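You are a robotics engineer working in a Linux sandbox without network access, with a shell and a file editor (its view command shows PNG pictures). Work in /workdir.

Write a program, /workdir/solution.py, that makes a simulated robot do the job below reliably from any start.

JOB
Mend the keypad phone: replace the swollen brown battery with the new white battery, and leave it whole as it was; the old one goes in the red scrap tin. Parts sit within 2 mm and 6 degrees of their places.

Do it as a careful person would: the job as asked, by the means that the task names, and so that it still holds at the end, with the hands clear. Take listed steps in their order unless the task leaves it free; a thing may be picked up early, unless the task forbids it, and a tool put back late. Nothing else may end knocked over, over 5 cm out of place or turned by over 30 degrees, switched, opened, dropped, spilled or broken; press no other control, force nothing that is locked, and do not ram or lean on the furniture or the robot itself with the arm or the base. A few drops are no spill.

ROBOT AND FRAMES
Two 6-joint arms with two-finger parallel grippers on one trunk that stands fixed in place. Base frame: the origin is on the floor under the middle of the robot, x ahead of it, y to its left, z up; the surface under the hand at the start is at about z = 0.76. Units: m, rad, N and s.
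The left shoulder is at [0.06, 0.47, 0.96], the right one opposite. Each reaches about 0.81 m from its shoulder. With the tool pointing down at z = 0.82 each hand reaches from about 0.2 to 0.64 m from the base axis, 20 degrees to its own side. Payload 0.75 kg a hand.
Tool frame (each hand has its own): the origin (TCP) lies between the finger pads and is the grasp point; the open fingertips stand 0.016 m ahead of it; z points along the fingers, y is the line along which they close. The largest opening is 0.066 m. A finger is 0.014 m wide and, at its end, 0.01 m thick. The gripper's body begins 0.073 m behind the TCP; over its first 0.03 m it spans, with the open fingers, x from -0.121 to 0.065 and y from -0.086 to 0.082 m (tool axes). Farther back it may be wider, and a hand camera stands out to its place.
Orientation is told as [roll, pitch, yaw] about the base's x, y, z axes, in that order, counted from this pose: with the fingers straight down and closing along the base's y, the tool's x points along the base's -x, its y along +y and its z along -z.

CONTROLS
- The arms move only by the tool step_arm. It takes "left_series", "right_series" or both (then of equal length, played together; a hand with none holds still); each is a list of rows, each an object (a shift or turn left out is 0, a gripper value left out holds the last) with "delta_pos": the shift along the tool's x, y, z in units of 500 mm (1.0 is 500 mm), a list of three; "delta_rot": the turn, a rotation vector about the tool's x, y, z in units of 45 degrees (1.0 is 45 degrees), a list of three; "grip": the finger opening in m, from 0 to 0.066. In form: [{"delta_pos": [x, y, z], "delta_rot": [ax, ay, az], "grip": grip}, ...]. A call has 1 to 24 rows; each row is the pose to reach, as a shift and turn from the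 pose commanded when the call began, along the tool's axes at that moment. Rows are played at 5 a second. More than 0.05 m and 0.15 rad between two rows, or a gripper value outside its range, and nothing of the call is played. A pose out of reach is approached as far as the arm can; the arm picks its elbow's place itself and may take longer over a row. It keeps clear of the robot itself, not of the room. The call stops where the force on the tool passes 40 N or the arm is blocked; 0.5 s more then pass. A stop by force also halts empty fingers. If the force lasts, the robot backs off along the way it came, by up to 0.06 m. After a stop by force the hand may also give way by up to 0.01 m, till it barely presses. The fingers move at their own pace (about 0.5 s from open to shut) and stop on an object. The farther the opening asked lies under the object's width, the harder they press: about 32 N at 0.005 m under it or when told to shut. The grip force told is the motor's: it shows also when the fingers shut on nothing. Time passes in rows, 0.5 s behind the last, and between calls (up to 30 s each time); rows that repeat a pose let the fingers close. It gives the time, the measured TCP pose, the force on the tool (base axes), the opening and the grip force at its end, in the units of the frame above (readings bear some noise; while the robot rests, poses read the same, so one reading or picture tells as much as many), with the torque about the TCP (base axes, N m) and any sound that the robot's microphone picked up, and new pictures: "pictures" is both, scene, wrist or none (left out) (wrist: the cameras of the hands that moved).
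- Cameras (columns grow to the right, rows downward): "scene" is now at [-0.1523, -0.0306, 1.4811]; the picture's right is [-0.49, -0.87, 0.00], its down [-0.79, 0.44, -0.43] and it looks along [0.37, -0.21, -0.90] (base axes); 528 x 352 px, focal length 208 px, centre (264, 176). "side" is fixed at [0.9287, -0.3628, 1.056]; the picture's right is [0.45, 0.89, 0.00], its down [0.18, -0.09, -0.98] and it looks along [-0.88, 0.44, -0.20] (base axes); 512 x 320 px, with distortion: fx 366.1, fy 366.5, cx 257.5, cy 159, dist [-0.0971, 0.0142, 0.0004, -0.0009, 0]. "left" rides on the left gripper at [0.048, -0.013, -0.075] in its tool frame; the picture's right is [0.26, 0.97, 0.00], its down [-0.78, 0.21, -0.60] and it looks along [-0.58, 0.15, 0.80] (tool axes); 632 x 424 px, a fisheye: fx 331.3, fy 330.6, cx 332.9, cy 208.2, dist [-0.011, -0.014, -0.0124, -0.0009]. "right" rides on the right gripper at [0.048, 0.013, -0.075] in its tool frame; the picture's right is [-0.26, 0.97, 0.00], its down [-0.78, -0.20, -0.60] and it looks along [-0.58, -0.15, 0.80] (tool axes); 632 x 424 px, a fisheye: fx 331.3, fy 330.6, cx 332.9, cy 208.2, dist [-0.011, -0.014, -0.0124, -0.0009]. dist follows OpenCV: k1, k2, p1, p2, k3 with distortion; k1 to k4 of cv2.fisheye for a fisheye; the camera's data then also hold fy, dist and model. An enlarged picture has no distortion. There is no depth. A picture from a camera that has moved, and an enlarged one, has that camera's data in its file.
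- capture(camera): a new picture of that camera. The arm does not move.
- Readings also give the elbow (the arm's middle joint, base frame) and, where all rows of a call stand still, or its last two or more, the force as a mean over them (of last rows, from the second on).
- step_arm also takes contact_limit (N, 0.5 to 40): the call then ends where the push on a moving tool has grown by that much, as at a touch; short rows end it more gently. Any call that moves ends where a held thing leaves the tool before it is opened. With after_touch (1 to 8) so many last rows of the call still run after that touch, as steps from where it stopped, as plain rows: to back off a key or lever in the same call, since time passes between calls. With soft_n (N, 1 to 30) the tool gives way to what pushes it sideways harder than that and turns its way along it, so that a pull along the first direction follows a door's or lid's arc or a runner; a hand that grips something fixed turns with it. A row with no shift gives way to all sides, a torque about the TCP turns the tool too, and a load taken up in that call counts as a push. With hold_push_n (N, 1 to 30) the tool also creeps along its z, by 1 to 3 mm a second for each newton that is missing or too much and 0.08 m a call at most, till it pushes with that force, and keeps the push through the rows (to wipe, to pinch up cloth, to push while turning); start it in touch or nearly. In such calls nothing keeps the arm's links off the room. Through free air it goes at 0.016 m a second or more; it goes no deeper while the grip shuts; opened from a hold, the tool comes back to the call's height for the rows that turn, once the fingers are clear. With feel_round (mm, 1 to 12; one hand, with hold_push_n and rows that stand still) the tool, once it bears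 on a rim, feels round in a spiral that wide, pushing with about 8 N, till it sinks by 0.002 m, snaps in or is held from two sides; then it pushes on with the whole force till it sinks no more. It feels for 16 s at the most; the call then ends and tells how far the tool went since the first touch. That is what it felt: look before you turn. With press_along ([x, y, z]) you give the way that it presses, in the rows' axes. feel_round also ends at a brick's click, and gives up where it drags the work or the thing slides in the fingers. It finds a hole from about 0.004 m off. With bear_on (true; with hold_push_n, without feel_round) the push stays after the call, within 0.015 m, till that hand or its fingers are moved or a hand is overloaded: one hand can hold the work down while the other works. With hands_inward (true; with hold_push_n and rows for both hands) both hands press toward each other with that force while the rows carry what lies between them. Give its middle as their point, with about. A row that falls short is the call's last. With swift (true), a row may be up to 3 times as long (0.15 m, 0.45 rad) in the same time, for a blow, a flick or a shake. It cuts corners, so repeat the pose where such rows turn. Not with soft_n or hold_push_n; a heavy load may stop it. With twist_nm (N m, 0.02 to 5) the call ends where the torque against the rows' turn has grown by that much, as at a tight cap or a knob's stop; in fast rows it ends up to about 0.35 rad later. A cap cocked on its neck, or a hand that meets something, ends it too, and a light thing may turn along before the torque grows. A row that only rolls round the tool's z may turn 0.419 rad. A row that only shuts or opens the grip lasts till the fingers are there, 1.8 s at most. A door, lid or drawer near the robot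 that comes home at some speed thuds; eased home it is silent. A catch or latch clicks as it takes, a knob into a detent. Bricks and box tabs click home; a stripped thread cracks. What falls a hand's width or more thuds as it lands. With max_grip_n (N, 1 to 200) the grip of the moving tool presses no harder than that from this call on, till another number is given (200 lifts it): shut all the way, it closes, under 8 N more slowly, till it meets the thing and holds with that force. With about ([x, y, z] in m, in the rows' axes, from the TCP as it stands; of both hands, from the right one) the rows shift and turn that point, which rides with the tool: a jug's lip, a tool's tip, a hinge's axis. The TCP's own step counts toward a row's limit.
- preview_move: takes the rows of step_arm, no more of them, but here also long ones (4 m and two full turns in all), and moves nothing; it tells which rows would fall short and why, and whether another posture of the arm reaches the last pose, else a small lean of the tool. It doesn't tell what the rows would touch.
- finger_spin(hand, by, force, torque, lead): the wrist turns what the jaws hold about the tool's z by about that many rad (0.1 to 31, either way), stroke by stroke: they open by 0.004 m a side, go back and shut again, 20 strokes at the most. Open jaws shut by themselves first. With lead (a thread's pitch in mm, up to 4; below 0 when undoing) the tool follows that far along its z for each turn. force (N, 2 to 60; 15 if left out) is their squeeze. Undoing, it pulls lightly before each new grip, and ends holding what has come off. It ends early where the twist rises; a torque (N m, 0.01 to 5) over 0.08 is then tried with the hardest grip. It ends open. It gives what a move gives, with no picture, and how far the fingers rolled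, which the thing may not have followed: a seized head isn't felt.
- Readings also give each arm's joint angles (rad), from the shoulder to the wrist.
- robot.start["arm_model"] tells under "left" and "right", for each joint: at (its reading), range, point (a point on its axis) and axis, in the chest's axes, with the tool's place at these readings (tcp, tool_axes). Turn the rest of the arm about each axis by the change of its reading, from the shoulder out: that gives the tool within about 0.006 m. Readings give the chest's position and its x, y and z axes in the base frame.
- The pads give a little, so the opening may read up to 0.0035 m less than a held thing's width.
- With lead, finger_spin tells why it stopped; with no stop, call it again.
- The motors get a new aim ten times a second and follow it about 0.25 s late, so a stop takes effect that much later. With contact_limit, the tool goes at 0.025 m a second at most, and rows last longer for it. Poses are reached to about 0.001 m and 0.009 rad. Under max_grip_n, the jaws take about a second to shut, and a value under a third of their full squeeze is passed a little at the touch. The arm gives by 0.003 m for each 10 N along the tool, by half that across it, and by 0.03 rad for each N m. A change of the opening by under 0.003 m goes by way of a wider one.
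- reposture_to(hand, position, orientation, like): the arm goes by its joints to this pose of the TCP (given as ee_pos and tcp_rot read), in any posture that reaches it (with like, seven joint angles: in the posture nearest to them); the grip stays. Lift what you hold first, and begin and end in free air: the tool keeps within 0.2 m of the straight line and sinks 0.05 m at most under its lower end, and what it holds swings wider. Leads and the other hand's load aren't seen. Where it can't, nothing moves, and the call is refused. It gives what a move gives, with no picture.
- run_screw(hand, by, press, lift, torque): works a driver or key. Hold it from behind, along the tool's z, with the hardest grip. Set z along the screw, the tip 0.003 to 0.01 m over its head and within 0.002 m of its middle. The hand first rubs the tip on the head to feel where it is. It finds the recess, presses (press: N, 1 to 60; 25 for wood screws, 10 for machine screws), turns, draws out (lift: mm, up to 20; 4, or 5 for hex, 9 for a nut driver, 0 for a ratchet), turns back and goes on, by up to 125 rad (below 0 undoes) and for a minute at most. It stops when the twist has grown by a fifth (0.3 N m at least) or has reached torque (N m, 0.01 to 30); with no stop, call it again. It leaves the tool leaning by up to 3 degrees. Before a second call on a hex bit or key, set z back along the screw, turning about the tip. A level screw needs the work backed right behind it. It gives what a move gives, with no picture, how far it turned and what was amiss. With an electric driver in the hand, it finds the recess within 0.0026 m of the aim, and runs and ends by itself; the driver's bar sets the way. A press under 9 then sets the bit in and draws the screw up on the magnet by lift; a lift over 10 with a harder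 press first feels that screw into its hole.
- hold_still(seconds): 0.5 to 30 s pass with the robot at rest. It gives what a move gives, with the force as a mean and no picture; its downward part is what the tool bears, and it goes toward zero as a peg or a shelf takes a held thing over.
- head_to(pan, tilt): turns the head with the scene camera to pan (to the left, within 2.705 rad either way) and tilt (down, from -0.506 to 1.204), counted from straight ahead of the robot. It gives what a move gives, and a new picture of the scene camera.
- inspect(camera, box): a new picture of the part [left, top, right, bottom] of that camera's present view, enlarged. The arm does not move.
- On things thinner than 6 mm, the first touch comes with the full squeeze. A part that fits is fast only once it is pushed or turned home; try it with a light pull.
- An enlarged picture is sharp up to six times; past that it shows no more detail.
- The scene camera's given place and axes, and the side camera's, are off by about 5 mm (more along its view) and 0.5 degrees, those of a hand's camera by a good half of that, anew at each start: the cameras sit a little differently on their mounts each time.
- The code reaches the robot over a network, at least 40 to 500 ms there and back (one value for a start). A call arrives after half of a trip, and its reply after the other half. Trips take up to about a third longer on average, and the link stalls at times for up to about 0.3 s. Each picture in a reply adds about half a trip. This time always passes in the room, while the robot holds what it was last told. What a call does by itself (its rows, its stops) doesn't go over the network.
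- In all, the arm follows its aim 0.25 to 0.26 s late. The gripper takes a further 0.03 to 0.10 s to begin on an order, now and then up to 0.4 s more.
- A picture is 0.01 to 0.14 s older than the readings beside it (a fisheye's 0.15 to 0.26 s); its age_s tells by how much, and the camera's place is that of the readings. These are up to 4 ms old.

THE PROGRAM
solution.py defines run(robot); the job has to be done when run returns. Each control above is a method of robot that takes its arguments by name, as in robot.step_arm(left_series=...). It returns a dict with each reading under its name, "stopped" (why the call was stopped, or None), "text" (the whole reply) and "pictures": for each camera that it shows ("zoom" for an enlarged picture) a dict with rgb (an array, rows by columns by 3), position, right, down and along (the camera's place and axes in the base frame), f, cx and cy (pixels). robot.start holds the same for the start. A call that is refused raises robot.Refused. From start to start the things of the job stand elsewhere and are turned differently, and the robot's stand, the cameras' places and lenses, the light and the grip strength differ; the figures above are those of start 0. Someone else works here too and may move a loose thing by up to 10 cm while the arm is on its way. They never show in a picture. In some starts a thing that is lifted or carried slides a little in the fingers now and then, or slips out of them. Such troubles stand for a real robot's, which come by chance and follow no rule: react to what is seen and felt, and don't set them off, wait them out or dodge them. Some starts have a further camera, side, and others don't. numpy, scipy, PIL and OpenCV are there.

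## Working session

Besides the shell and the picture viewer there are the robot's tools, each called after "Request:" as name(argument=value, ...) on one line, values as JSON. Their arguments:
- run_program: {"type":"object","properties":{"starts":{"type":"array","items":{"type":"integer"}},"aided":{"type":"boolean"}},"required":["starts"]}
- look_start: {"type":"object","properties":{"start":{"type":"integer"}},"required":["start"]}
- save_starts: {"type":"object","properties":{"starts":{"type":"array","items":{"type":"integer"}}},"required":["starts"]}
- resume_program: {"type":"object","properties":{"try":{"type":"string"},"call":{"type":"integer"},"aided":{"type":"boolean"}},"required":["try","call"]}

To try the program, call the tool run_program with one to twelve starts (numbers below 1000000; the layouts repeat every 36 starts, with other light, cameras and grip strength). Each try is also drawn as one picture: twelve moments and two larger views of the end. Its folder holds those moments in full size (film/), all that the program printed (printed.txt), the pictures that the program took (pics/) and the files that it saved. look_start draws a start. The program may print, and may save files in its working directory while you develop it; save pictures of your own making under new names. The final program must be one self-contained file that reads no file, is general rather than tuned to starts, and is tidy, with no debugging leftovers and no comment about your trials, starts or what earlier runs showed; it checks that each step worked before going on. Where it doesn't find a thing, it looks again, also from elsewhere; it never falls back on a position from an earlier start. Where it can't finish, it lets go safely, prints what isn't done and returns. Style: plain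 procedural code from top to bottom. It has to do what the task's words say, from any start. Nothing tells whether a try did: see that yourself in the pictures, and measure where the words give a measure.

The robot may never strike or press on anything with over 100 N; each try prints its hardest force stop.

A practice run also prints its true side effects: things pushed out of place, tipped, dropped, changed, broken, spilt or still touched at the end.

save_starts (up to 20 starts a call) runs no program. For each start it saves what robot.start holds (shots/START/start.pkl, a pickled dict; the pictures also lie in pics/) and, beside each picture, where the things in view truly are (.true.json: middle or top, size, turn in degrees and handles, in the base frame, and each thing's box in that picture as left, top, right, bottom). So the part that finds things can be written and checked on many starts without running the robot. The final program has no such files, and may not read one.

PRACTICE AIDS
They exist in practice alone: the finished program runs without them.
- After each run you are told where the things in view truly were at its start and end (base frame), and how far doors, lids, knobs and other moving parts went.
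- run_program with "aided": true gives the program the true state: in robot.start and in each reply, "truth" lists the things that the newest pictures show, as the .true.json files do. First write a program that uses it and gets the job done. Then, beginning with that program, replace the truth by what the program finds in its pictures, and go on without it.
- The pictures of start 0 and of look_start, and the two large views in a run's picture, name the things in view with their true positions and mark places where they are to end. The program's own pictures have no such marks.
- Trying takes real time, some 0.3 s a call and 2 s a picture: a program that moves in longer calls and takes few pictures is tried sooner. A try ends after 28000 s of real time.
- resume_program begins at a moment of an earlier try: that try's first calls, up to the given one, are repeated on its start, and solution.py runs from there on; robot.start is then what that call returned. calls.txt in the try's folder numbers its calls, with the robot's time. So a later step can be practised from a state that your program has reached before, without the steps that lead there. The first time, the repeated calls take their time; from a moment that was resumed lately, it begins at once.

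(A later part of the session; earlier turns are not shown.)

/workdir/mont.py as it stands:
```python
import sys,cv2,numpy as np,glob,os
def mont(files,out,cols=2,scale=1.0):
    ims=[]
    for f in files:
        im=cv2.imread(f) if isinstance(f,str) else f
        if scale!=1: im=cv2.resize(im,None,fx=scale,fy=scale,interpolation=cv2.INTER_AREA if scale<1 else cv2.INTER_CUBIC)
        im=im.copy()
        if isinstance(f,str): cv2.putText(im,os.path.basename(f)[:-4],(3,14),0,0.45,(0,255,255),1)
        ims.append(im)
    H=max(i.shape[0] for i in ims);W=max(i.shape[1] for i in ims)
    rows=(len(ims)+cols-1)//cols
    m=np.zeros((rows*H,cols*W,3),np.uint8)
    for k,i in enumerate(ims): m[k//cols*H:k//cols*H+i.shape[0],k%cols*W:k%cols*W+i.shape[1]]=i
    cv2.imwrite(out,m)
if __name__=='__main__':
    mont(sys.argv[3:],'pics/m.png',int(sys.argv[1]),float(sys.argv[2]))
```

```bash
cd /workdir && cat a_do.py dev.py
```

```text
# ---------------------------------------------------------------- handling things

def tool_for(hand, T, place, height=0):
    """The tool's pose that puts the load, or the empty tool, at this height over a place given in the frame T."""
    return T @ raised(place, height) @ inv(hand['held'])


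def come_over(robot, hand, thing, T, hold, grip=None):
    """Brings the empty hand over a thing and looks. Notes how far the hand's view of the bench lies off the scene's."""
    move(robot, hand, raised(T @ hold, HOVER), 0.035, grip)
    found = look(robot, hand, thing, T, rough=True)
    hand['offset'] = frame(np.clip(found[:3, 3] - T[:3, 3], [-0.02, -0.02, -0.008], [0.02, 0.02, 0.008]))
    return found


def close_in(robot, hand, thing, T, place, stages):
    """Lowers the hand toward a place on the thing, and looks again after each stage: a height, or several in a row."""
    for heights in stages:
        move(robot, hand, [tool_for(hand, T, place, height) for height in np.atleast_1d(heights)], 0.006, learn=True)
        T = look(robot, hand, thing, T)
        log('   close', hand['name'], heights, gap(tool_for(hand, T, place, np.atleast_1d(heights)[-1]) @ frame(TIP), hand['pose'] @ frame(TIP)) * [1000, 1000, 1000, 57, 57, 57])  #D
    return T


def has_hold(hand, thing):
    return abs(hand['opening'] + 0.001 - 2 * thing['box'][2]) < 0.0035


def take(robot, hand, thing, hold, spot, base, T, place=np.eye(4)):
    """Grips a thing that has this place on a base at T, or is that base itself. The spot is where it can be laid down."""
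    for stages in [[0.028, 0.014, 0]] + [[(0.016, 0)]] * 4:
        T = close_in(robot, hand, base, T, place @ hold, stages)
        miss = gap(T @ place @ hold @ frame(TIP), hand['pose'] @ frame(TIP))
        if abs(miss[2]) < 0.0011 and np.hypot(*miss[:2]) < 0.0025:
            break
    if abs(miss[2]) > 0.0025:
        raise Setback(f"the fingers do not get down to the {thing['name']}")
    set_grip(robot, hand, 2 * thing['box'][2] - 0.012, max_grip_n=thing['squeeze'])
    if not has_hold(hand, thing):
        raise Setback(f"the fingers missed the {thing['name']}")
    hand.update(load=thing, held=inv(hold), spot=spot)
    return T


def lift(robot, hand):
    move(robot, hand, raised(hand['pose'], 0.02), 0.003)
    peer(robot, hand)


def carry(robot, hand, goal):
    """Takes the load over its goal, low but clear of the phone and the tin."""
    T, P = hand['pose'] @ hand['held'], corners(hand['load'])
    way = apply(inv(PLACES['tin']) @ inv(hand['offset']), np.linspace(T[:3, 3], goal[:3, 3], 30))
    to_tin = np.linalg.norm(np.maximum(np.abs(way[:, :2]) - TIN['box'][1:3], 0), axis=1).min()
    z = TABLE + hand['offset'][2, 3] - P[:, 2].min() + (0.042 if to_tin < np.linalg.norm(P, axis=1).max() + 0.012 else 0.028)
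    move(robot, hand, [raised(end, z - end[2, 3]) @ inv(hand['held']) for end in (T, goal)], 0.02)
    peer(robot, hand)


def pick_up(robot, hand, thing, T, hold, spot):
    found = come_over(robot, hand, thing, T, hold, open_for(thing))
    if found[:3, 0] @ T[:3, 0] < 0:
        raise Setback(f"the {thing['name']} lies the other way round")
    take(robot, hand, thing, hold, spot, thing, found)
    lift(robot, hand)


def release(robot, hand):
    thing = hand['load']
    PLACES[thing['name']] = hand['pose'] @ hand['held']
    hand.update(load=None, held=np.eye(4))
    set_grip(robot, hand, open_for(thing))


def lower(robot, hand, goal):
    """Lowers the load toward its goal till something bears it, and lets go."""
    tool, lags = goal @ inv(hand['held']), []
    for height in np.arange(0.014, -0.02, -0.005):
        move(robot, hand, raised(tool, height), 0.006)
        lags.append(hand['pose'][2, 3] - tool[2, 3] - height)
        if lags[-1] > np.mean(lags[:2]) + 0.003:
            break
    log('   lags', np.array(lags) * 1000)  #D
    release(robot, hand)


def lay_down(robot, hand):
    carry(robot, hand, hand['offset'] @ hand['spot'])
    lower(robot, hand, hand['offset'] @ hand['spot'])


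def put_aside(robot, view, thing, T, goal):
    clear_hands(robot)
    hand, hold, spot = plan_stop(view, thing, T, ways_to_hold(thing, T)[:4], goal[None])[1:]
    pick_up(robot, hand, thing, T, hold, spot)
    lay_down(robot, hand)


def seat(robot, hand, form, phone, place, clear):
    """Sets the load into its place on the phone, from a height at which it is just clear of it, and lets go."""
    carry(robot, hand, phone @ place)
    pushes = 0
    for k in range(12):
        phone = close_in(robot, hand, form, phone, place, [(clear + 0.014, clear)])
        miss = gap(phone @ raised(place, clear), hand['pose'] @ hand['held'])
        if np.hypot(*miss[:2]) < 0.0012 + 0.0002 * k and abs(miss[2]) < 0.002 and pushes < 4:
            pushes += 1
            move(robot, hand, tool_for(hand, phone, place, -0.0015), 0.0025)
            phone = look(robot, hand, form, phone)
            log('   seated', mm(inv(phone @ place) @ hand['pose'] @ hand['held']))  #D
            if near(hand['pose'] @ hand['held'], phone @ place, 0.0025, 0.05):
                return release(robot, hand)
    raise Setback(f"the {hand['load']['name']} does not go into its place")


def clear_hands(robot):
    """Lays down what a hand still holds, and parks both."""
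    for hand in sorted(HANDS.values(), key=lambda hand: hand['load'] is not None):
        if hand['load'] and has_hold(hand, hand['load']):
            lay_down(robot, hand)
        elif hand['load']:
            release(robot, hand)
        park(robot, hand)


# ---------------------------------------------------------------- the job
# Each step begins with a look at the bench, and tells whether it is done.

def lies_on(phone, cover):
    return (np.abs((inv(phone) @ cover)[:2, 3] - [0.019, 0]) < [0.085, 0.045]).all()


def is_closed(robot, phone, slack):
    """Looks whether the cover sits square on the phone. If so, gives the hand that looked, its hold and the phone's pose."""
    _, hand, hold = ways_to_hold(COVER, phone)[0]
    phone = come_over(robot, hand, COVER, phone, hold)
    return (hand, hold, phone) if sits(robot, hand, phone, head_edges, cover_edges, np.eye(4), slack) else None


def pull_cover(robot, view, T, worker, hold, holder, lean):
    """One hand holds the phone down by its head while the other pulls the cover off."""
    spot = plan_stop(view, COVER, T, [(0, worker, hold)], T[None])[3]
    log('   worker', worker['name'], hd(hold), 'holder', mm(lean @ frame(R=DOWN))[3:], 'spot', mm(spot)[[0, 1, 5]])  #D
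    pinned = come_over(robot, holder, WHOLE, T, lean, 0)
    pinned = close_in(robot, holder, WHOLE, pinned, lean, [0.028, 0.013])
    move(robot, worker, raised(T @ hold, HOVER) @ frame([0, 0, -0.06]), 0.035, open_for(COVER))
    found = take(robot, worker, COVER, hold, spot, WHOLE, come_over(robot, worker, WHOLE, T, hold))
    PLACES.setdefault('home', T)
    pinned = look(robot, holder, WHOLE, pinned)
    move(robot, holder, pinned @ lean, 0.003)
    press(robot, holder, pinned @ lean, [0, 0, -20], 6)
    move(robot, worker, found @ frame([0, 0, 0.012]) @ hold, 0.0015)
    move(robot, worker, found @ frame([-0.012, 0, 0.022]) @ hold, 0.004)
    press(robot, holder, pinned @ lean, [0, 0, 0])
    park(robot, holder)
    peer(robot, worker)
    lay_down(robot, worker)


def open_phone(robot, view):
    form, T = find(robot, view, [WHOLE, WITH_OLD] if 'cover' in PLACES else [WHOLE], 0.4)
    if 'cover' in PLACES:
        cover = find(robot, view, [COVER], 0.5)[1]
        if form is WITH_OLD and not lies_on(T, cover):
            if near(T, PLACES['home'], 0.03, 0.3):
                del PLACES['home']
            return True
        if form is WITH_OLD or not is_closed(robot, T, 0.002):
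            return put_aside(robot, view, COVER, cover, T)
        clear_hands(robot)
    cost, *plan = plan_opening(T[None], 0)
    log('   plan opening', cost)  #D
    if cost > 0.9:
        shifted, *shift = plan_shift(view, T)
        log('   plan shift', shifted, *[mm(s)[[0, 1, 5]] for s in shift[2:]])  #D
        if shifted + 0.2 < cost:
            hand, hold, spot = shift
            pick_up(robot, hand, WHOLE, T, hold, spot)
            PLACES.setdefault('home', T)
            return lay_down(robot, hand)
    if not plan:
        raise Setback('the phone is out of reach')
    pull_cover(robot, view, *plan)


def scrap_old_battery(robot, view):
    tin = PLACES['tin']
    form, phone = find(robot, view, [WITH_OLD, EMPTY] if 'old battery' in PLACES else [WITH_OLD], 0.4)
    find(robot, view, [NEW], 0.5)
    T = phone @ BAY if form is WITH_OLD else find(robot, view, [OLD], 0.4, but='new battery')[1]
    if (np.abs((inv(tin) @ T)[:2, 3]) < [0.048, 0.033]).all():
        return True
    goals = np.array([tin @ level([x, 0, -0.0185], yaw) for x in (-0.012, 0, 0.012) for yaw in np.radians(np.arange(0, 360, 22.5))])
    hand, hold, spot, goal = plan_carry(view, OLD, T, goals)
    if form is WITH_OLD:
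        take(robot, hand, OLD, hold, spot, WITH_OLD, come_over(robot, hand, WITH_OLD, phone, BAY @ hold, open_for(OLD)), BAY)
        lift(robot, hand)
    else:
        pick_up(robot, hand, OLD, T, hold, spot)
    if goal is None:
        return lay_down(robot, hand)
    place = inv(tin) @ goal
    carry(robot, hand, hand['offset'] @ goal)
    tin = close_in(robot, hand, TIN, look(robot, hand, TIN, hand['offset'] @ tin, rough=True), place, [0.03])
    lower(robot, hand, tin @ place)


def put_phone_back(robot, view):
    T = find(robot, view, [EMPTY], 0.4)[1]
    if near(T, PLACES.get('home', T), 0.02, 0.2):
        PLACES.pop('home', None)
        return True
    hand, hold, spot, goal = plan_carry(view, EMPTY, T, PLACES['home'][None])
    pick_up(robot, hand, EMPTY, T, hold, spot if goal is None else goal)
    lay_down(robot, hand)


def fit_new_battery(robot, view):
    form, phone = find(robot, view, [EMPTY, WITH_NEW], 0.4)
    T = phone @ BAY if form is WITH_NEW else find(robot, view, [NEW], 0.5, but='old battery')[1]
    hand, hold, spot, goal = plan_carry(view, NEW, T, (phone @ BAY)[None])
    if goal is None:
        return put_aside(robot, view, NEW, T, phone @ BAY)
    phone = come_over(robot, hand, form, phone, BAY @ hold, open_for(NEW))
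    if form is WITH_NEW and sits(robot, hand, phone, phone_edges, face_edges, BAY, 0.0016):
        return True
    pick_up(robot, hand, NEW, T, hold, spot)
    seat(robot, hand, EMPTY, phone, BAY, 0.011)


def press_cover(robot, hand, hold, phone):
    """Presses the cover home with the shut fingertips. Tells whether it is flush, and has snapped in or had the hardest press."""
    tips = touching([0, 0, 0], hold[:3, :3] @ DOWN)
    for force in (10, 17, 24):
        set_grip(robot, hand, 0)
        phone = close_in(robot, hand, WHOLE, phone, tips, [(0.04, 0.026), 0.013])
        move(robot, hand, phone @ tips, 0.004)
        press(robot, hand, phone @ tips, [0, 0, -force])
        log('   press', force, tip_in(hand, phone), LOG[-1][2][hand['name'] + '_contact_force'])  #D
        move(robot, hand, raised(phone @ tips, 0.025), 0.005)
        set_grip(robot, hand, WIDE)
        sounds = ' '.join(HEARD)
        if sits(robot, hand, phone, head_edges, cover_edges, np.eye(4), 0.0015) and (sounds.rfind('snap') > sounds.rfind('pop') or force > 20):
            return True


def close_phone(robot, view):
    form, phone = find(robot, view, [WITH_NEW, WHOLE], 0.4)
    T = find(robot, view, [COVER], 0.5)[1]
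    closed = form is WHOLE and is_closed(robot, phone, 0.003)
    if closed:
        return press_cover(robot, *closed)
    hand, hold, spot, goal = plan_carry(view, COVER, T, phone[None])
    if goal is None or form is WHOLE or lies_on(phone, T):
        return put_aside(robot, view, COVER, T, phone)
    # The cover will hide most of the phone, so the empty hand sights it first.
    phone = come_over(robot, hand, WITH_NEW, phone, hold, open_for(COVER))
    pick_up(robot, hand, COVER, T, hold, spot)
    seat(robot, hand, WITH_NEW, phone, frame([-0.0005, 0, 0]), 0.012)


STEPS = [(open_phone, 'taking the cover off'), (scrap_old_battery, 'putting the old battery in the tin'),
         (put_phone_back, 'putting the phone in its place'), (fit_new_battery, 'fitting the new battery'), (close_phone, 'closing the cover')]


def run(robot):
    set_up(robot)
    done, tries = 0, 0
    while done < len(STEPS) and tries < 12:
        log(STEPS[done][0].__name__, 'call', len(LOG) - 1)  #D
        tries += 1
        try:
            clear_hands(robot)
            if STEPS[done][0](robot, survey(robot)):
                done, tries = done + 1, 0
        except (Setback, robot.Refused) as setback:
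            log('SETBACK', setback)  #D
            print(f'Setback: {setback}')
    for _ in range(3):
        try:
            clear_hands(robot)
        except (Setback, robot.Refused) as setback:
            print(f'Setback: {setback}')
    print('Not done: ' + ', '.join(name for _, name in STEPS[done:]) if done < len(STEPS) else 'The phone is mended.')


import pickle, atexit
np.set_printoptions(suppress=True, linewidth=200, precision=2)
LOG=[]; SEEN=[]; VIEWS=[]; MOVES=[]
OUT=open('out.txt','a') if 'NOOUT' not in globals() else None
def log(*a): print(*[round(float(v),3) if isinstance(v,(float,np.floating)) else v for v in a],file=OUT,flush=True)
def pack(pic): return dict({k:v for k,v in pic.items() if k not in('colours','free','rgb')},png=cv2.imencode('.png',pic['rgb'])[1])
def unpack(pic): return dict(pic,rgb=cv2.imdecode(pic['png'],1))
class Rec:
    def __init__(s,robot): s.r=robot; s.start=robot.start; s.Refused=robot.Refused; LOG.append(('start',{},robot.start,{})); s.truth={t['name']:t for t in robot.start.get('truth',[])}
    def __getattr__(s,n):
        f=getattr(s.r,n)
        def g(**k):
            c={h:{a:(b['name'] if a=='load' and b else b) for a,b in v.items()} for h,v in HANDS.items()}
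            o=f(**k); LOG.append((n,k,dict(o,pictures={a:pack(b) for a,b in o.get('pictures',{}).items() if k.get('camera')=='scene' or n=='head_to'}),c))
            s.truth.update({t['name']:t for t in o.get('truth',[])})
            x=extra(o)
            if x and n not in('inspect','capture','head_to'): log('   call',len(LOG)-1,n,x[:250])
            if k.get('camera')=='scene':
                for t in o.get('truth',[]):
                    if t['name'] in('black keypad phone','teal battery cover','new white battery','swollen brown battery','red scrap tin'): log('      truth',t['name'],t['centre'],(t['yaw']+270)%360-180,t['tilt'])
            return o
        return g
KEEP=('clock','left_','right_','chest','head pan','left joints allow','right joints allow')
def extra(r): return ' | '.join(l for l in r['text'].split('\n') if not l.startswith(KEEP))
def true_frame(robot,name,z):
    t=robot.truth[name]; return frame([*t['centre'][:2],z],turn([0,0,np.radians(t['yaw']+90)]))
def mm(T): return np.r_[T[:3,3]*1000,np.degrees(turn_of(T[:3,:3]))]
def tip_in(hand,T): return mm(inv(T)@hand['pose']@frame(TIP,DOWN))
def draw(pic,edges,T,k=1,im=None):
    if im is None: im=cv2.resize(pic['rgb'],None,fx=k,fy=k,interpolation=cv2.INTER_CUBIC)
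    L=inv(pic['place'])@T; E=edges(inv(L)[:3,3]); u=pixels(pic,apply(L,E[:,:3])); uv=(u+0.5)*k-0.5
    f,n,s=edge_steps(pic,L,E,2); ok=(np.abs(((u-f)*n).sum(1))<1)&(s>0.024); fr=sample(pic['free'],u[None])[0]>0.99
    for p,o,v in zip(uv,ok,fr):
        if np.abs(p).max()<5000: cv2.circle(im,(int(round(p[0]*16)),int(round(p[1]*16))),22,((0,255,0) if o else (255,0,0)) if v else (0,0,255),-1,cv2.LINE_AA,4)
    return im
def model_name(thing): return next((k for k in('COVER','NEW','OLD','TIN','PHONE','EMPTY','WITH_OLD','WITH_NEW','WHOLE') if globals()[k] is thing),'other')
def seen(pic,thing,guess,T,share):
    if OUT is None: return
    n=len(SEEN); SEEN.append(dict(pic=pack(pic),free=np.packbits(pic['free']>0.5),name=model_name(thing),guess=guess,T=T,share=share,call=len(LOG)-1))
    log('   seen',n,'call',len(LOG)-1,model_name(thing),float(share),'d',mm(inv(guess)@T))
    cv2.imwrite('seen%03d.jpg'%n,draw(pic,thing['edges'],T)[...,::-1],[1,88])
def dump():
    pickle.dump(LOG,open('log.pkl','wb')); pickle.dump(SEEN,open('seen.pkl','wb')); pickle.dump(VIEWS,open('views.pkl','wb')); pickle.dump(MOVES,open('moves.pkl','wb'))
def hd(hold):
    R=hold[:3,:3]@DOWN; f=R[1,1]<0; return '%s%+.2f'%('F' if f else 'n',np.arcsin(-R[2,0]))
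if 'run' in globals():
    job=run
    def run(robot):
        try: job(Rec(robot))
        finally: dump()
```

```bash
cd /workdir && cat ot.sh mk.sh mke.sh lg.py; ./ot.sh 033_start2 0 200 170
```

```text
#!/bin/sh
# ot.sh run from to : compact log
grep -v "TIN 0\| 0.02 \|truth red\|^eye" runs/$1/out.txt | sed -n "$2,$3p" | cut -c1-${4:-135}
#!/bin/sh
cd /workdir; cat a_arm.py a_things.py a_see.py a_find.py a_plan.py a_do.py dev.py > solution.py; python3 -m py_compile solution.py
#!/bin/sh
cd /workdir; cat a_arm.py a_things.py a_see.py a_find.py a_plan.py a_do.py dev.py rs.py $1 > solution.py; python3 -m py_compile solution.py
import pickle,sys,numpy as np
np.set_printoptions(suppress=True, linewidth=220, precision=1)
log=pickle.load(open(sys.argv[1]+'/log.pkl','rb'))
a=int(sys.argv[2]) if len(sys.argv)>2 else 0; b=int(sys.argv[3]) if len(sys.argv)>3 else 10**6
KEEP=('clock','left_','right_','chest','head pan','left joints allow','right joints allow')
for i,(n,k,o,c) in enumerate(log):
    if not a<=i<=b: continue
    hs=[h for h in ('left','right') if h+'_series' in k or k.get('camera')==h or k.get('hand')==h]
    s='%3d %6.1f %-9s'%(i,o.get('clock',0),n[:9])
    for h in hs:
        if n!='inspect' and h+'_ee_pos' in o: s+=' %s n%d %s F%s op%.1f g%.0f'%(h[0],len(k.get(h+'_series',[])),np.array(o[h+'_ee_pos'])*1000,np.array(o[h+'_contact_force']),o[h+'_opening']*1000,o[h+'_gripper_force'])
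    for t in o.get('truth',[]):
        for key,nm in (('keypad','ph'),('cover','cv'),('brown','ob'),('white b','nb')):
            if key in t['name']: s+=' %s(%.0f %.0f %.0f y%.0f t%.0f)'%(nm,*(np.array(t['centre'])*1000),t['yaw'],t['tilt'])
    if n!='inspect' and n!='start': s+=' '+' | '.join(l for l in o['text'].split('\n') if not l.startswith(KEEP))[:200]
    print(s)sed: -e expression #1, char 6: invalid usage of line address 0
```

```bash
cd /workdir && ls runs/033_start2 | head -30; ls runs/033_start3 | grep -v seen
```

```text
calls.txt
film
film.png
log.pkl
moves.pkl
out.txt
pics
printed.txt
seen.pkl
seen000.jpg
seen001.jpg
seen002.jpg
seen003.jpg
seen004.jpg
seen005.jpg
seen006.jpg
seen007.jpg
seen008.jpg
seen009.jpg
seen010.jpg
seen011.jpg
seen012.jpg
seen013.jpg
seen014.jpg
seen015.jpg
seen016.jpg
seen017.jpg
seen018.jpg
seen019.jpg
seen020.jpg
calls.txt
film
film.png
log.pkl
moves.pkl
out.txt
pics
printed.txt
solution.py
views.pkl
```

```bash
cd /workdir && ./ot.sh 033_start2 1 230 170
```

```text
open_phone call 0
      truth black keypad phone [0.403, -0.037, 0.768] 9.0 0
      truth new white battery [0.415, 0.163, 0.763] 140.0 0
      truth teal battery cover [0.385, -0.04, 0.772] 9.0 0
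   spy WHOLE 0.28 0.925 [390.26 -35.89   9.  ]
   plan opening 1.515
   plan shift 0.427 [380. -45. -36.]
   seen 0 call 10 WHOLE 1.0 d [-4.65 -4.13 -1.4  -1.44 -0.84  2.13]
   seen 1 call 12 WHOLE 0.965 d [-0.55  1.75  0.48  0.1  -0.18  0.21]
   close right 0.028 [ 1.33 -0.76  0.97 -0.38  0.07 -0.06]
   seen 2 call 14 WHOLE 0.962 d [ 0.2   0.12 -0.06  0.16 -0.14  0.03]
   close right 0.014 [ 0.32 -0.65 -0.39 -0.49  0.11 -0.21]
   seen 3 call 16 WHOLE 0.939 d [-1.02  0.39 -0.6   0.03  0.04  0.06]
   close right 0 [ 0.37 -0.51  0.79  0.04  0.01 -0.02]
   seen 4 call 19 WHOLE 0.974 d [-0.27 -0.02 -0.79  0.11 -0.01  0.04]
   seen 5 call 21 WHOLE 0.973 d [-0.53 -0.02  0.13  0.1  -0.28  0.09]
   lags [-1.67 -1.75 -1.46  3.08]
open_phone call 26
      truth black keypad phone [0.392, -0.062, 0.768] -38.0 0
      truth new white battery [0.415, 0.163, 0.763] 140.0 0
      truth teal battery cover [0.377, -0.05, 0.772] -38.0 0
   spy WHOLE 0.28 0.937 [382.52 -45.91 -39.  ]
   plan opening 0.357
   worker left F+0.45 holder [18.2  31.53 29.  ] spot [275.   -60.   -84.05]
   seen 6 call 33 WHOLE 0.963 d [ 0.23 -9.12 -4.92  0.37 -1.48  2.31]
   seen 7 call 35 WHOLE 0.943 d [-1.47 -0.39 -0.18  0.11 -0.01  0.1 ]
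   close right 0.028 [ 1.71  1.1   1.87 -0.01  0.06 -0.29]
   seen 8 call 37 WHOLE 0.932 d [-0.65 -0.09 -0.24  0.04 -0.16  0.15]
   close right 0.013 [ 0.68 -0.19  1.06  0.01  0.21 -0.18]
   seen 9 call 42 WHOLE 0.892 d [-3.31  6.16 -4.94  2.02  2.37  0.6 ]
   seen 10 call 44 WHOLE 0.96 d [ 0.8  -0.76 -0.16  0.23 -0.32 -0.06]
   close left 0.028 [ 0.23  1.5   1.44  0.27  0.42 -0.03]
   seen 11 call 46 WHOLE 0.99 d [ 0.43  0.17  0.31 -0.03 -0.1   0.26]
   close left 0.014 [ 0.59  1.04 -0.15  0.1   0.19 -0.12]
   seen 12 call 48 WHOLE 0.936 d [ 0.34 -0.69 -0.43  0.19 -0.24  0.12]
   close left 0 [0.07 1.5  0.05 0.16 0.27 0.07]
   seen 13 call 50 WHOLE 0.707 d [ 1.01  1.08 -0.32  0.12  0.19 -0.23]
   seen 14 call 50 WHOLE 0.842 d [ 0.47  0.96 -3.03  7.9  -1.05 -0.74]
   call 52 step_arm heard: pop
   seen 16 call 62 COVER 0.97 d [ 0.08 -0.07 -0.2  -0.17  0.62 -0.02]
   lags [ 1.39 -0.15  5.56]
open_phone call 66
      truth black keypad phone [0.345, -0.076, 0.768] -1.0 0
      truth new white battery [0.415, 0.163, 0.763] 140.0 0
      truth teal battery cover [0.275, -0.065, 0.77] -82.0 15
      truth swollen brown battery [0.326, -0.076, 0.77] -1.0 0
   spy WHOLE 0.28 0.816 [278.97 -61.5   96.  ]
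   spy WITH_OLD 0.28 0.523 [414.63 168.01 135.  ]
   spy COVER 0.28 0.797 [282.22 -61.06 -84.  ]
   seen 17 call 73 COVER 0.919 d [ -3.2    3.51  -3.7  -15.85   0.06   3.91]
   seen 18 call 74 other 0.0 d [0. 0. 0. 0. 0. 0.]
   seen 20 call 79 COVER 0.96 d [ 3.94 -7.66  4.27 16.77 -0.31  3.93]
   seen 21 call 81 COVER 0.935 d [-2.15 -0.91  1.63 -0.41 -0.03  0.14]
   close right 0.028 [ 2.62 -1.8   0.69  0.54 -0.54  0.22]
   seen 22 call 83 COVER 0.895 d [ 0.42 -0.62 -0.78 -0.26 -0.18  0.15]
   close right 0.014 [ 1.7  -1.9  -1.07 -0.05 -0.24 -0.16]
   seen 23 call 85 COVER 0.871 d [-0.58  0.49  0.52 -0.05 -0.03 -0.07]
   close right 0 [ 0.04 -1.06  2.22 -0.19 -0.15  0.63]
   seen 24 call 87 COVER 0.887 d [ 0.65 -0.39 -0.58 -0.13 -0.15  0.08]
   close right (0.016, 0) [-1.24  0.95  2.12 -0.13 -0.15  0.64]
   seen 25 call 89 COVER 0.895 d [-0.23  0.41  0.1  -0.02  0.07 -0.19]
   call 90 step_arm right hand out of reach, approached as far as the arm can: row 7 (row 7: the arm would meet the robot's body; short by 0.003 m and 0.0 rad)
SETBACK the right arm stopped short: out of reach
open_phone call 90
      truth black keypad phone [0.345, -0.076, 0.768] -1.0 0
      truth new white battery [0.415, 0.163, 0.763] 140.0 0
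      truth teal battery cover [0.275, -0.065, 0.77] -82.0 15
      truth swollen brown battery [0.326, -0.076, 0.77] -1.0 0
   spy WHOLE 0.28 0.815 [278.97 -61.5   96.  ]
   spy WITH_OLD 0.28 0.524 [414.63 168.01 135.  ]
   spy COVER 0.28 0.797 [282.22 -61.06 -84.  ]
   seen 26 call 97 COVER 0.944 d [ -4.27   3.9   -3.95 -15.93  -0.21   3.88]
   seen 27 call 98 other 0.0 d [0. 0. 0. 0. 0. 0.]
   seen 28 call 98 other 0.927 d [ 0.01  0.15 -0.26 -0.07  0.08  0.02]
   sits [ 0.01  0.15 -0.26 -0.07  0.08  0.02] 0 0.927
   seen 29 call 103 COVER 0.976 d [ 4.12 -7.87  4.11 16.54 -0.5   3.04]
   seen 30 call 105 COVER 0.944 d [-2.21 -1.25  1.08 -0.37 -0.04  0.26]
   close right 0.028 [ 2.99 -0.8  -2.44  0.48 -0.57 -0.31]
   seen 31 call 107 COVER 0.911 d [-0.32 -0.19  0.2  -0.16 -0.07  0.07]
   seen 32 call 109 COVER 0.871 d [ 0.36 -0.11  0.06 -0.08 -0.13 -0.  ]
   close right 0 [-0.66  0.3   2.93  0.16 -0.06  0.23]
   seen 33 call 111 COVER 0.887 d [-0.15  0.54 -0.09 -0.01 -0.02  0.02]
   close right (0.016, 0) [-0.87 -0.51  2.21 -0.29 -0.31  0.38]
   seen 34 call 113 COVER 0.895 d [ 0.27 -0.01  0.06  0.   -0.02  0.01]
   close right (0.016, 0) [-0.34 -0.19  2.17 -0.09 -0.19  0.06]
   call 114 step_arm right hand out of reach, approached as far as the arm can: row 7 (row 7: the arm would meet the robot's body; short by 0.003 m and 0.0 rad)
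SETBACK the right arm stopped short: out of reach
open_phone call 114
      truth black keypad phone [0.345, -0.076, 0.768] -1.0 0
      truth new white battery [0.415, 0.163, 0.763] 140.0 0
      truth teal battery cover [0.275, -0.065, 0.77] -82.0 15
      truth swollen brown battery [0.326, -0.076, 0.77] -1.0 0
   spy WHOLE 0.28 0.815 [278.97 -61.5   96.  ]
   spy WITH_OLD 0.28 0.523 [414.63 168.01 135.  ]
   spy COVER 0.28 0.797 [282.22 -61.06 -84.  ]
   seen 35 call 121 COVER 0.944 d [ -3.18   3.1   -3.1  -15.98  -0.23   3.86]
   seen 36 call 122 other 0.0 d [0. 0. 0. 0. 0. 0.]
   seen 37 call 122 other 0.952 d [-0.06  0.12 -0.17 -0.12  0.1   0.03]
   sits [-0.06  0.12 -0.17 -0.12  0.1   0.03] 0 0.952
   seen 38 call 127 COVER 0.952 d [ 3.86 -7.26  4.8  16.51 -0.38  3.92]
   seen 39 call 129 COVER 0.935 d [-2.07 -2.3   0.34 -0.33 -0.04  0.28]
   close right 0.028 [ 1.53 -2.52 -6.26  0.19  0.22 -0.37]
   seen 40 call 131 COVER 0.903 d [ 0.23  0.89  0.39 -0.15 -0.11  0.02]
   close right 0.014 [-1.18 -0.27 -3.76 -0.12  0.19 -0.03]
   seen 41 call 133 COVER 0.879 d [-0.5  -0.4  -0.11 -0.05 -0.08  0.03]
   close right 0 [-0.45 -0.25  2.24 -0.07 -0.18  0.5 ]
   seen 42 call 135 COVER 0.887 d [-0.02  0.13  0.15  0.01  0.01  0.  ]
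   close right (0.016, 0) [ 0.22  0.36  2.24  0.22 -0.14  0.36]
   seen 43 call 137 COVER 0.903 d [-0.02  0.14 -0.02  0.04 -0.01 -0.07]
   close right (0.016, 0) [-0.36 -0.17  2.07 -0.24 -0.02  0.18]
   call 138 step_arm right hand out of reach, approached as far as the arm can: row 7 (row 7: the arm would meet the robot's body; short by 0.003 m and 0.0 rad)
SETBACK the right arm stopped short: out of reach
open_phone call 138
      truth black keypad phone [0.345, -0.076, 0.768] -1.0 0
      truth new white battery [0.415, 0.163, 0.763] 140.0 0
      truth teal battery cover [0.275, -0.065, 0.77] -82.0 15
      truth swollen brown battery [0.326, -0.076, 0.77] -1.0 0
   spy WHOLE 0.28 0.815 [278.97 -61.5   96.  ]
   spy WITH_OLD 0.28 0.524 [414.63 168.01 135.  ]
   spy COVER 0.28 0.799 [282.22 -61.06 -84.  ]
   seen 44 call 145 COVER 0.927 d [ -4.15   3.72  -3.44 -16.39  -0.23   3.88]
   seen 45 call 146 other 0.0 d [0. 0. 0. 0. 0. 0.]
   seen 46 call 146 other 0.919 d [-0.    0.22 -0.23 -0.08  0.07  0.03]
   sits [-0.    0.22 -0.23 -0.08  0.07  0.03] 0 0.919
   seen 47 call 151 COVER 0.968 d [ 4.06 -8.46  4.5  16.49 -0.39  4.04]
   seen 48 call 153 COVER 0.935 d [-2.11  0.12  1.2  -0.26 -0.03  0.06]
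   close right 0.028 [ 0.52 -0.47 -4.34  0.55 -0.24 -0.15]
   seen 49 call 155 COVER 0.895 d [ 0.07 -0.52 -0.9  -0.16 -0.1   0.09]
   close right 0.014 [ 0.47 -1.54 -2.3  -0.22  0.13 -0.26]
   seen 50 call 157 COVER 0.879 d [-0.26  0.4   0.71 -0.12 -0.09  0.01]
   close right 0 [-0.93 -0.14  2.29  0.05 -0.38  0.17]
   seen 51 call 159 COVER 0.895 d [ 0.08 -0.46 -0.22 -0.01 -0.03  0.04]
   close right (0.016, 0) [-0.44  0.09  2.04  0.18  0.11 -0.09]
   seen 52 call 161 COVER 0.871 d [ 0.12 -0.09 -0.4  -0.03 -0.02 -0.08]
   close right (0.016, 0) [-0.5   0.68  2.01  0.15  0.1   0.19]
   call 162 step_arm right hand out of reach, approached as far as the arm can: row 8 (row 8: the arm would meet the robot's body; short by 0.003 m and 0.0 rad)
SETBACK the right arm stopped short: out of reach
open_phone call 162
      truth black keypad phone [0.345, -0.076, 0.768] -1.0 0
      truth new white battery [0.415, 0.163, 0.763] 140.0 0
      truth teal battery cover [0.275, -0.065, 0.77] -82.0 15
      truth swollen brown battery [0.326, -0.076, 0.77] -1.0 0
   spy WHOLE 0.28 0.816 [278.97 -61.5   96.  ]
   spy WITH_OLD 0.28 0.522 [414.63 168.01 135.  ]
   spy COVER 0.28 0.799 [282.22 -61.06 -84.  ]
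   seen 53 call 169 COVER 0.935 d [ -3.9    4.06  -3.88 -16.46  -0.22   3.93]
   seen 54 call 170 other 0.0 d [0. 0. 0. 0. 0. 0.]
   seen 55 call 170 other 0.911 d [ 0.08  0.04 -0.18 -0.13 -0.06 -0.02]
   sits [ 0.08  0.04 -0.18 -0.13 -0.06 -0.02] 0 0.911
   seen 56 call 175 COVER 0.952 d [ 3.56 -7.78  5.05 16.87 -0.19  3.97]
   seen 57 call 177 COVER 0.944 d [-1.21 -1.38  0.49 -0.46 -0.17  0.17]
   close right 0.028 [ 3.6  -0.28 -3.7   0.45 -0.32 -0.62]
   close right 0.014 [ 1.96 -1.14 -2.36  0.13 -0.4  -0.36]
   seen 59 call 181 COVER 0.879 d [-0.85  0.23  0.29 -0.03  0.01  0.  ]
   close right 0 [-0.31 -0.79  2.34 -0.1  -0.28  0.65]
   seen 60 call 183 COVER 0.895 d [ 0.82 -0.05 -0.6  -0.06 -0.15 -0.  ]
   close right (0.016, 0) [ 0.12  0.83  2.24 -0.01 -0.24  0.25]
   seen 61 call 185 COVER 0.903 d [-0.55  0.5   0.49  0.    0.11  0.06]
   close right (0.016, 0) [-0.9  -0.36  2.23  0.13 -0.11 -0.19]
   call 186 step_arm right hand out of reach, approached as far as the arm can: row 7 (row 7: the arm would meet the robot's body; short by 0.003 m and 0.0 rad)
SETBACK the right arm stopped short: out of reach
open_phone call 186
      truth black keypad phone [0.345, -0.076, 0.768] -1.0 0
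      truth new white battery [0.415, 0.163, 0.763] 140.0 0
      truth teal battery cover [0.275, -0.065, 0.77] -82.0 15
      truth swollen brown battery [0.326, -0.076, 0.77] -1.0 0
   spy WHOLE 0.28 0.815 [278.97 -61.5   96.  ]
   spy WITH_OLD 0.28 0.523 [414.63 168.01 135.  ]
   spy COVER 0.28 0.797 [282.22 -61.06 -84.  ]
   seen 62 call 193 COVER 0.919 d [ -3.64   3.5   -3.81 -15.76  -0.23   3.79]
   seen 63 call 194 other 0.0 d [0. 0. 0. 0. 0. 0.]
   seen 64 call 194 other 0.927 d [-0.18  0.81 -0.17 -0.62  0.16  0.05]
   sits [-0.18  0.81 -0.17 -0.62  0.16  0.05] 0 0.927
   seen 65 call 199 COVER 0.968 d [ 3.43 -8.    4.78 16.56 -0.31  4.03]
   seen 66 call 201 COVER 0.911 d [-1.43 -1.06  0.85 -0.33 -0.14  0.2 ]
   close right 0.028 [ 1.41 -0.26 -4.69  0.38 -0.16 -0.49]
   seen 67 call 203 COVER 0.919 d [-0.3  -0.72 -0.39 -0.21 -0.1   0.06]
   close right 0.014 [-1.18 -2.51 -3.75 -0.37 -0.12 -0.11]
   seen 68 call 205 COVER 0.879 d [-0.12  0.57  0.01 -0.04 -0.01 -0.03]
   close right 0 [-0.36 -0.23  2.23 -0.15 -0.2   0.6 ]
   close right (0.016, 0) [ 0.7   1.12  2.24  0.49 -0.02  0.04]
   seen 70 call 209 COVER 0.879 d [ 0.35 -0.43 -0.46 -0.02 -0.08  0.13]
   close right (0.016, 0) [ 0.67  0.72  2.91  0.17 -0.24 -0.01]
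   call 210 step_arm right hand out of reach, approached as far as the arm can: row 7 (row 7: the arm would meet the robot's body; short by 0.005 m and 0.0 rad)
SETBACK the right arm stopped short: out of reach
open_phone call 210
      truth black keypad phone [0.345, -0.076, 0.768] -1.0 0
      truth new white battery [0.415, 0.163, 0.763] 140.0 0
      truth teal battery cover [0.275, -0.065, 0.77] -82.0 15
      truth swollen brown battery [0.326, -0.076, 0.77] -1.0 0
   spy WHOLE 0.28 0.816 [278.97 -61.5   96.  ]
   spy WITH_OLD 0.28 0.523 [414.63 168.01 135.  ]
   spy COVER 0.28 0.798 [282.22 -61.06 -84.  ]
   seen 71 call 217 COVER 0.944 d [ -3.35   3.62  -3.3  -16.07  -0.2    4.02]
   seen 72 call 218 other 0.0 d [0. 0. 0. 0. 0. 0.]
   seen 73 call 218 other 0.927 d [-0.13  0.07 -0.23 -0.06  0.1   0.04]
   sits [-0.13  0.07 -0.23 -0.06  0.1   0.04] 0 0.927
   seen 74 call 223 COVER 0.952 d [ 4.28 -7.65  4.59 16.72 -0.31  3.89]
   seen 75 call 225 COVER 0.895 d [-1.88 -1.7   0.45 -0.4  -0.15  0.3 ]
   close right 0.028 [ 4.44 -0.96 -4.02  0.41 -0.38 -0.55]
   seen 76 call 227 COVER 0.895 d [-0.38  0.03  0.   -0.24 -0.06  0.09]
   close right 0.014 [-0.42 -1.41 -3.59 -0.2  -0.08 -0.3 ]
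   seen 77 call 229 COVER 0.887 d [-0.57  0.38  0.66 -0.16 -0.01 -0.05]
   close right 0 [-2.33 -0.4   2.29 -0.13 -0.31  0.52]
   seen 78 call 231 COVER 0.887 d [ 0.51  0.17 -0.37  0.05 -0.11 -0.06]
   close right (0.016, 0) [-0.19  0.05  1.99 -0.13  0.17  0.25]
   seen 79 call 233 COVER 0.879 d [-0.08 -0.25  0.16 -0.04  0.03  0.07]
   close right (0.016, 0) [-0.41 -0.2   2.03 -0.01  0.06  0.18]
   call 234 step_arm right hand out of reach, approached as far as the arm can: row 7 (row 7: the arm would meet the robot's body; short by 0.004 m and 0.0 rad)
SETBACK the right arm stopped short: out of reach
open_phone call 234
      truth black keypad phone [0.345, -0.076, 0.768] -1.0 0
      truth new white battery [0.415, 0.163, 0.763] 140.0 0
      truth teal battery cover [0.275, -0.065, 0.77] -82.0 15
      truth swollen brown battery [0.326, -0.076, 0.77] -1.0 0
   spy WHOLE 0.28 0.816 [278.97 -61.5   96.  ]
   spy WITH_OLD 0.28 0.524 [414.63 168.01 135.  ]
   spy COVER 0.28 0.797 [282.22 -61.06 -84.  ]
   seen 80 call 241 COVER 0.935 d [ -3.53   3.98  -3.89 -16.38  -0.12   3.92]
   seen 81 call 242 other 0.0 d [0. 0. 0. 0. 0. 0.]
   seen 82 call 242 other 0.919 d [ 0.12  0.22 -0.16 -0.1  -0.06  0.03]
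   sits [ 0.12  0.22 -0.16 -0.1  -0.06  0.03] 0 0.919
   seen 83 call 247 COVER 0.992 d [ 3.82 -7.86  4.77 16.58 -0.38  3.97]
   seen 84 call 249 COVER 0.944 d [-2.05 -1.44  0.8  -0.37 -0.04  0.18]
   close right 0.028 [ 1.51  0.27 -3.94  0.64 -0.43 -0.42]
   seen 85 call 251 COVER 0.903 d [-0.2  -0.03 -0.02 -0.17 -0.03  0.13]
   close right 0.014 [-1.83 -0.71 -4.35 -0.01  0.25 -0.09]
   seen 86 call 253 COVER 0.871 d [ 0.59 -0.05 -0.3  -0.16 -0.16 -0.07]
   close right 0 [-1.28 -0.45  2.36  0.05 -0.3   0.24]
   seen 87 call 255 COVER 0.887 d [ 0.15 -0.03  0.14  0.04 -0.06 -0.05]
```

View /workdir/runs/033_start2/film.png

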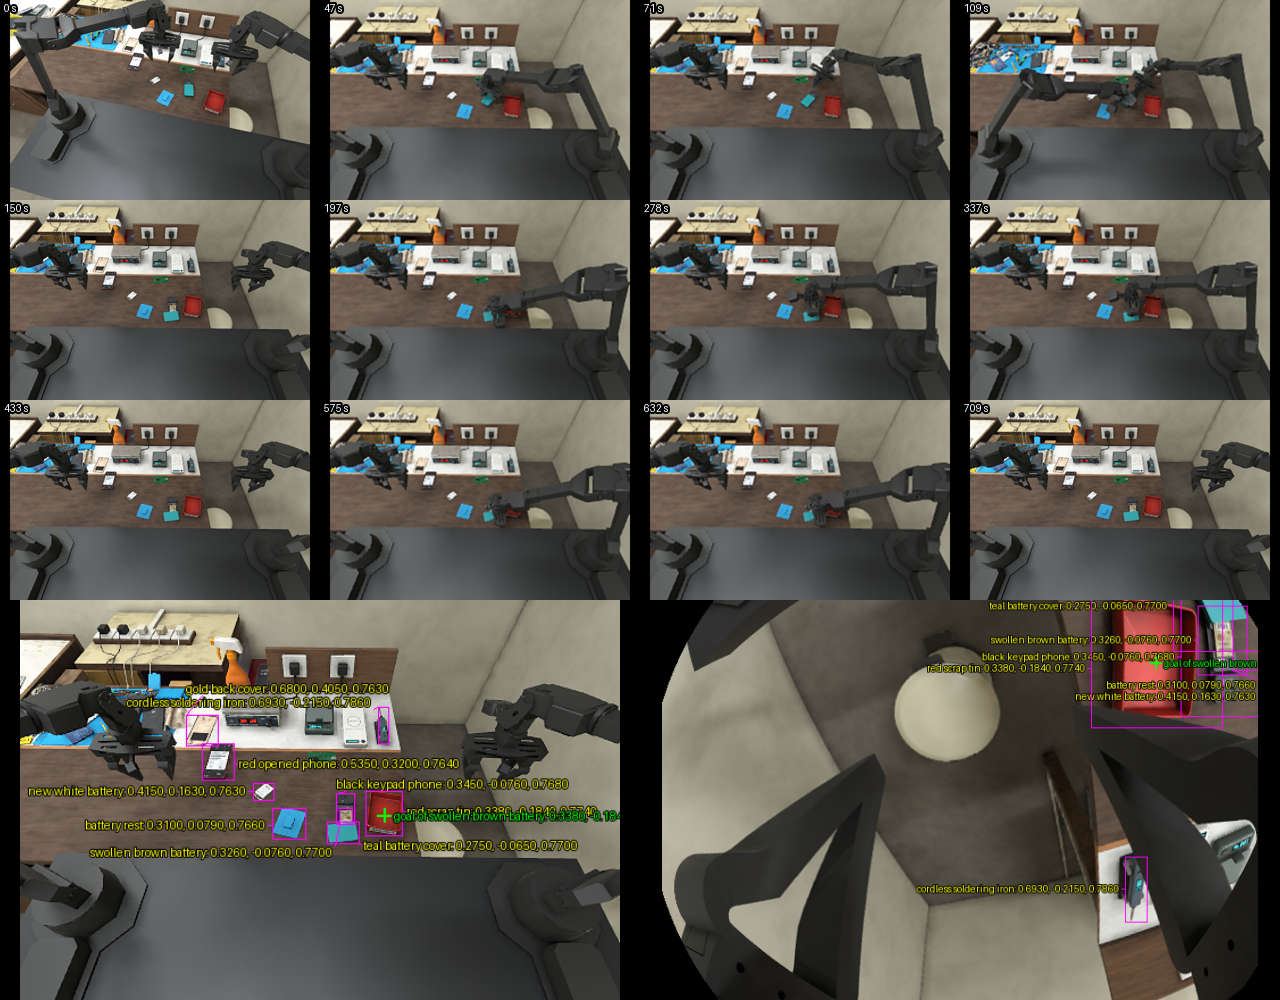

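```bash
cd /workdir && python3 lg.py runs/033_start2 40 70; python3 mont.py 3 0.8 runs/033_start2/seen008.jpg runs/033_start2/seen012.jpg runs/033_start2/seen013.jpg runs/033_start2/seen014.jpg runs/033_start2/seen015.jpg runs/033_start2/seen016.jpg; grep -n "seen 15" runs/033_start2/out.txt
```

```text
 40   89.4 step_arm  l n7 [358.4 -25.5 885.9] F[ 2.8 -5.9 -0.5] op60.3 g0 ph(392 -62 768 y-128 t0) nb(415 163 763 y50 t0) cv(377 -50 772 y-128 t0) 
 41   91.0 step_arm  l n5 [378.6 -41.1 834.7] F[-2.4  5.  -0.2] op60.3 g0 ph(392 -62 768 y-128 t0) nb(415 163 763 y50 t0) cv(377 -50 772 y-128 t0) 
 42    0.0 inspect   ph(392 -62 768 y-128 t0) nb(415 163 763 y50 t0) cv(377 -50 772 y-128 t0)
 43   95.4 step_arm  l n8 [379.6 -36.7 811.5] F[-3.2  5.2 -0.4] op60.3 g0 ph(392 -62 768 y-128 t0) nb(415 163 763 y50 t0) cv(377 -50 772 y-128 t0) 
 44    0.0 inspect   ph(392 -62 768 y-128 t0) nb(415 163 763 y50 t0) cv(377 -50 772 y-128 t0)
 45   97.7 step_arm  l n6 [380.1 -37.2 796. ] F[ 0.1 -1.6 -1.3] op60.3 g0 ph(392 -62 768 y-128 t0) nb(415 163 763 y50 t0) cv(377 -50 772 y-128 t0) 
 46    0.0 inspect   ph(392 -62 768 y-128 t0) nb(415 163 763 y50 t0) cv(377 -50 772 y-128 t0)
 47   99.9 step_arm  l n6 [379.3 -37.6 782.5] F[ 0.2 -1.4 -1.5] op60.3 g0 ph(392 -62 768 y-128 t0) nb(415 163 763 y50 t0) cv(377 -50 772 y-128 t0) 
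 48    0.0 inspect   ph(392 -62 768 y-128 t0) nb(415 163 763 y50 t0) cv(377 -50 772 y-128 t0)
 49  101.9 step_arm  l n3 [379.3 -38.  782.7] F[ 0.7 -2.3 -0.4] op49.4 g19 ph(392 -62 768 y-129 t0) nb(415 163 763 y50 t0) cv(378 -50 772 y-129 t0) 
 50    0.0 inspect   ph(392 -62 768 y-129 t0) nb(415 163 763 y50 t0) cv(378 -50 772 y-129 t0)
 51  107.1 step_arm  r n12 [419.8 -89.8 792.5] F[ 0.3 -0.6  2.5] op0.0 g26 ph(393 -61 768 y-129 t0) nb(415 163 763 y50 t0) cv(379 -49 772 y-129 t0) 
 52  108.9 step_arm  r n6 [421.  -90.7 791.4] F[ 1.   0.  29.1] op0.0 g25 ph(393 -61 768 y-129 t0) nb(415 163 763 y50 t0) cv(379 -49 772 y-129 t0) heard: pop
 53  111.8 step_arm  l n11 [379.1 -38.6 793.5] F[ 1.8 -5.2 -1.2] op49.4 g19 ph(393 -61 768 y-129 t0) nb(415 163 763 y50 t0) cv(377 -52 782 y-129 t0) 
 54  114.1 step_arm  l n8 [370.2 -32.5 803.8] F[ 1.  -3.6 -0.5] op49.4 g18 ph(393 -61 768 y-129 t0) nb(415 163 763 y50 t0) cv(368 -45 793 y-129 t0) 
 55  115.6 step_arm  r n4 [420.7 -90.8 791.9] F[-2.5 -1.6  1.4] op0.0 g25 ph(393 -61 768 y-128 t0) nb(415 163 763 y50 t0) cv(368 -45 793 y-129 t0) 
 56  117.8 step_arm  r n8 [ 436.2 -123.9  840. ] F[4.3 2.6 0.4] op0.0 g26 ph(393 -62 768 y-128 t0) nb(415 163 763 y50 t0) cv(368 -45 793 y-129 t0) 
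 57  120.7 step_arm  r n11 [ 301.1 -360.   981.6] F[-1.   0.5  0.9] op65.8 g0 ph(393 -62 768 y-128 t0) nb(415 163 763 y50 t0) cv(368 -45 793 y-129 t0) 
 58  121.6 reposture r n0 [ 297.9 -361.   978.7] F[-4.1 -3.3 -2.8] op65.8 g0 ph(393 -62 768 y-128 t0) nb(415 163 763 y50 t0) cv(368 -45 793 y-129 t0) 
 59    0.0 inspect   ph(393 -62 768 y-128 t0) nb(415 163 763 y50 t0) cv(368 -45 793 y-129 t0)
 60  127.5 step_arm  l n24 [322.3 -39.5 803.2] F[ 5.7 -8.4 -2. ] op49.4 g18 ph(345 -75 768 y-91 t0) nb(415 163 763 y50 t0) cv(319 -54 794 y31 t50) 
 61  132.9 step_arm  l n24 [276.9 -46.5 802.6] F[-0.5  1.4 -1. ] op49.4 g19 ph(345 -75 768 y-91 t0) nb(415 163 763 y50 t0) cv(274 -62 794 y-173 t2) 
 62    0.0 inspect   ph(345 -75 768 y-91 t0) nb(415 163 763 y50 t0) cv(274 -61 794 y-173 t2) ob(325 -75 770 y-91 t0)
 63  135.1 step_arm  l n6 [275.9 -46.4 789.6] F[-1.7  1.9 -1.4] op49.4 g19 ph(345 -75 768 y-91 t0) nb(415 163 763 y50 t0) cv(275 -62 781 y-173 t3) ob(325 -75 770 y-91 t0) 
 64  136.8 step_arm  l n5 [275.6 -47.5 784.8] F[-1.6  3.5 -0.8] op49.4 g18 ph(345 -75 768 y-91 t0) nb(415 163 763 y50 t0) cv(274 -62 777 y-173 t3) ob(325 -75 770 y-91 t0) 
 65  138.2 step_arm  l n4 [278.2 -48.9 784.9] F[ 2.8 -4.2  2. ] op49.4 g19 ph(345 -76 768 y-91 t0) nb(415 163 763 y50 t0) cv(276 -65 776 y-172 t4) ob(326 -76 770 y-91 t1) 
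 66  140.5 step_arm  l n3 [276.9 -49.8 784.9] F[0.2 0.5 0.8] op60.5 g0 ph(345 -76 768 y-91 t0) nb(415 163 763 y50 t0) cv(275 -65 770 y-172 t15) ob(326 -76 770 y-91 t0) 
 67  142.8 step_arm  l n8 [275.2 -22.3 839.8] F[ 0.2  0.  -1.8] op60.5 g0 ph(345 -76 768 y-91 t0) nb(415 163 763 y50 t0) cv(275 -65 770 y-172 t15) ob(326 -76 770 y-91 t0) 
 68  147.7 step_arm  l n21 [301.1 359.4 980.7] F[ 0.8 -0.9  0.7] op66.0 g0 ph(345 -76 768 y-91 t0) nb(415 163 763 y50 t0) cv(275 -65 770 y-172 t15) ob(326 -76 770 y-91 t0) cv(680 405 763 y-4 t0) 
 69  148.6 reposture l n0 [298.7 359.7 981. ] F[-2.   0.4 -0.3] op66.0 g0 ph(345 -76 768 y-91 t0) nb(415 163 763 y50 t0) cv(275 -65 770 y-172 t15) ob(326 -76 770 y-91 t0) cv(680 405 763 y-4 t0) 
 70  149.8 head_to   ph(345 -76 768 y-91 t0) nb(415 163 763 y50 t0) cv(275 -65 770 y-172 t15) ob(326 -76 770 y-91 t0) cv(680 405 763 y-4 t0) 
50:   seen 15 call 59 COVER 0.99 d [ 0.57  0.02 -0.39  0.15 -0.76 -0.46]
```

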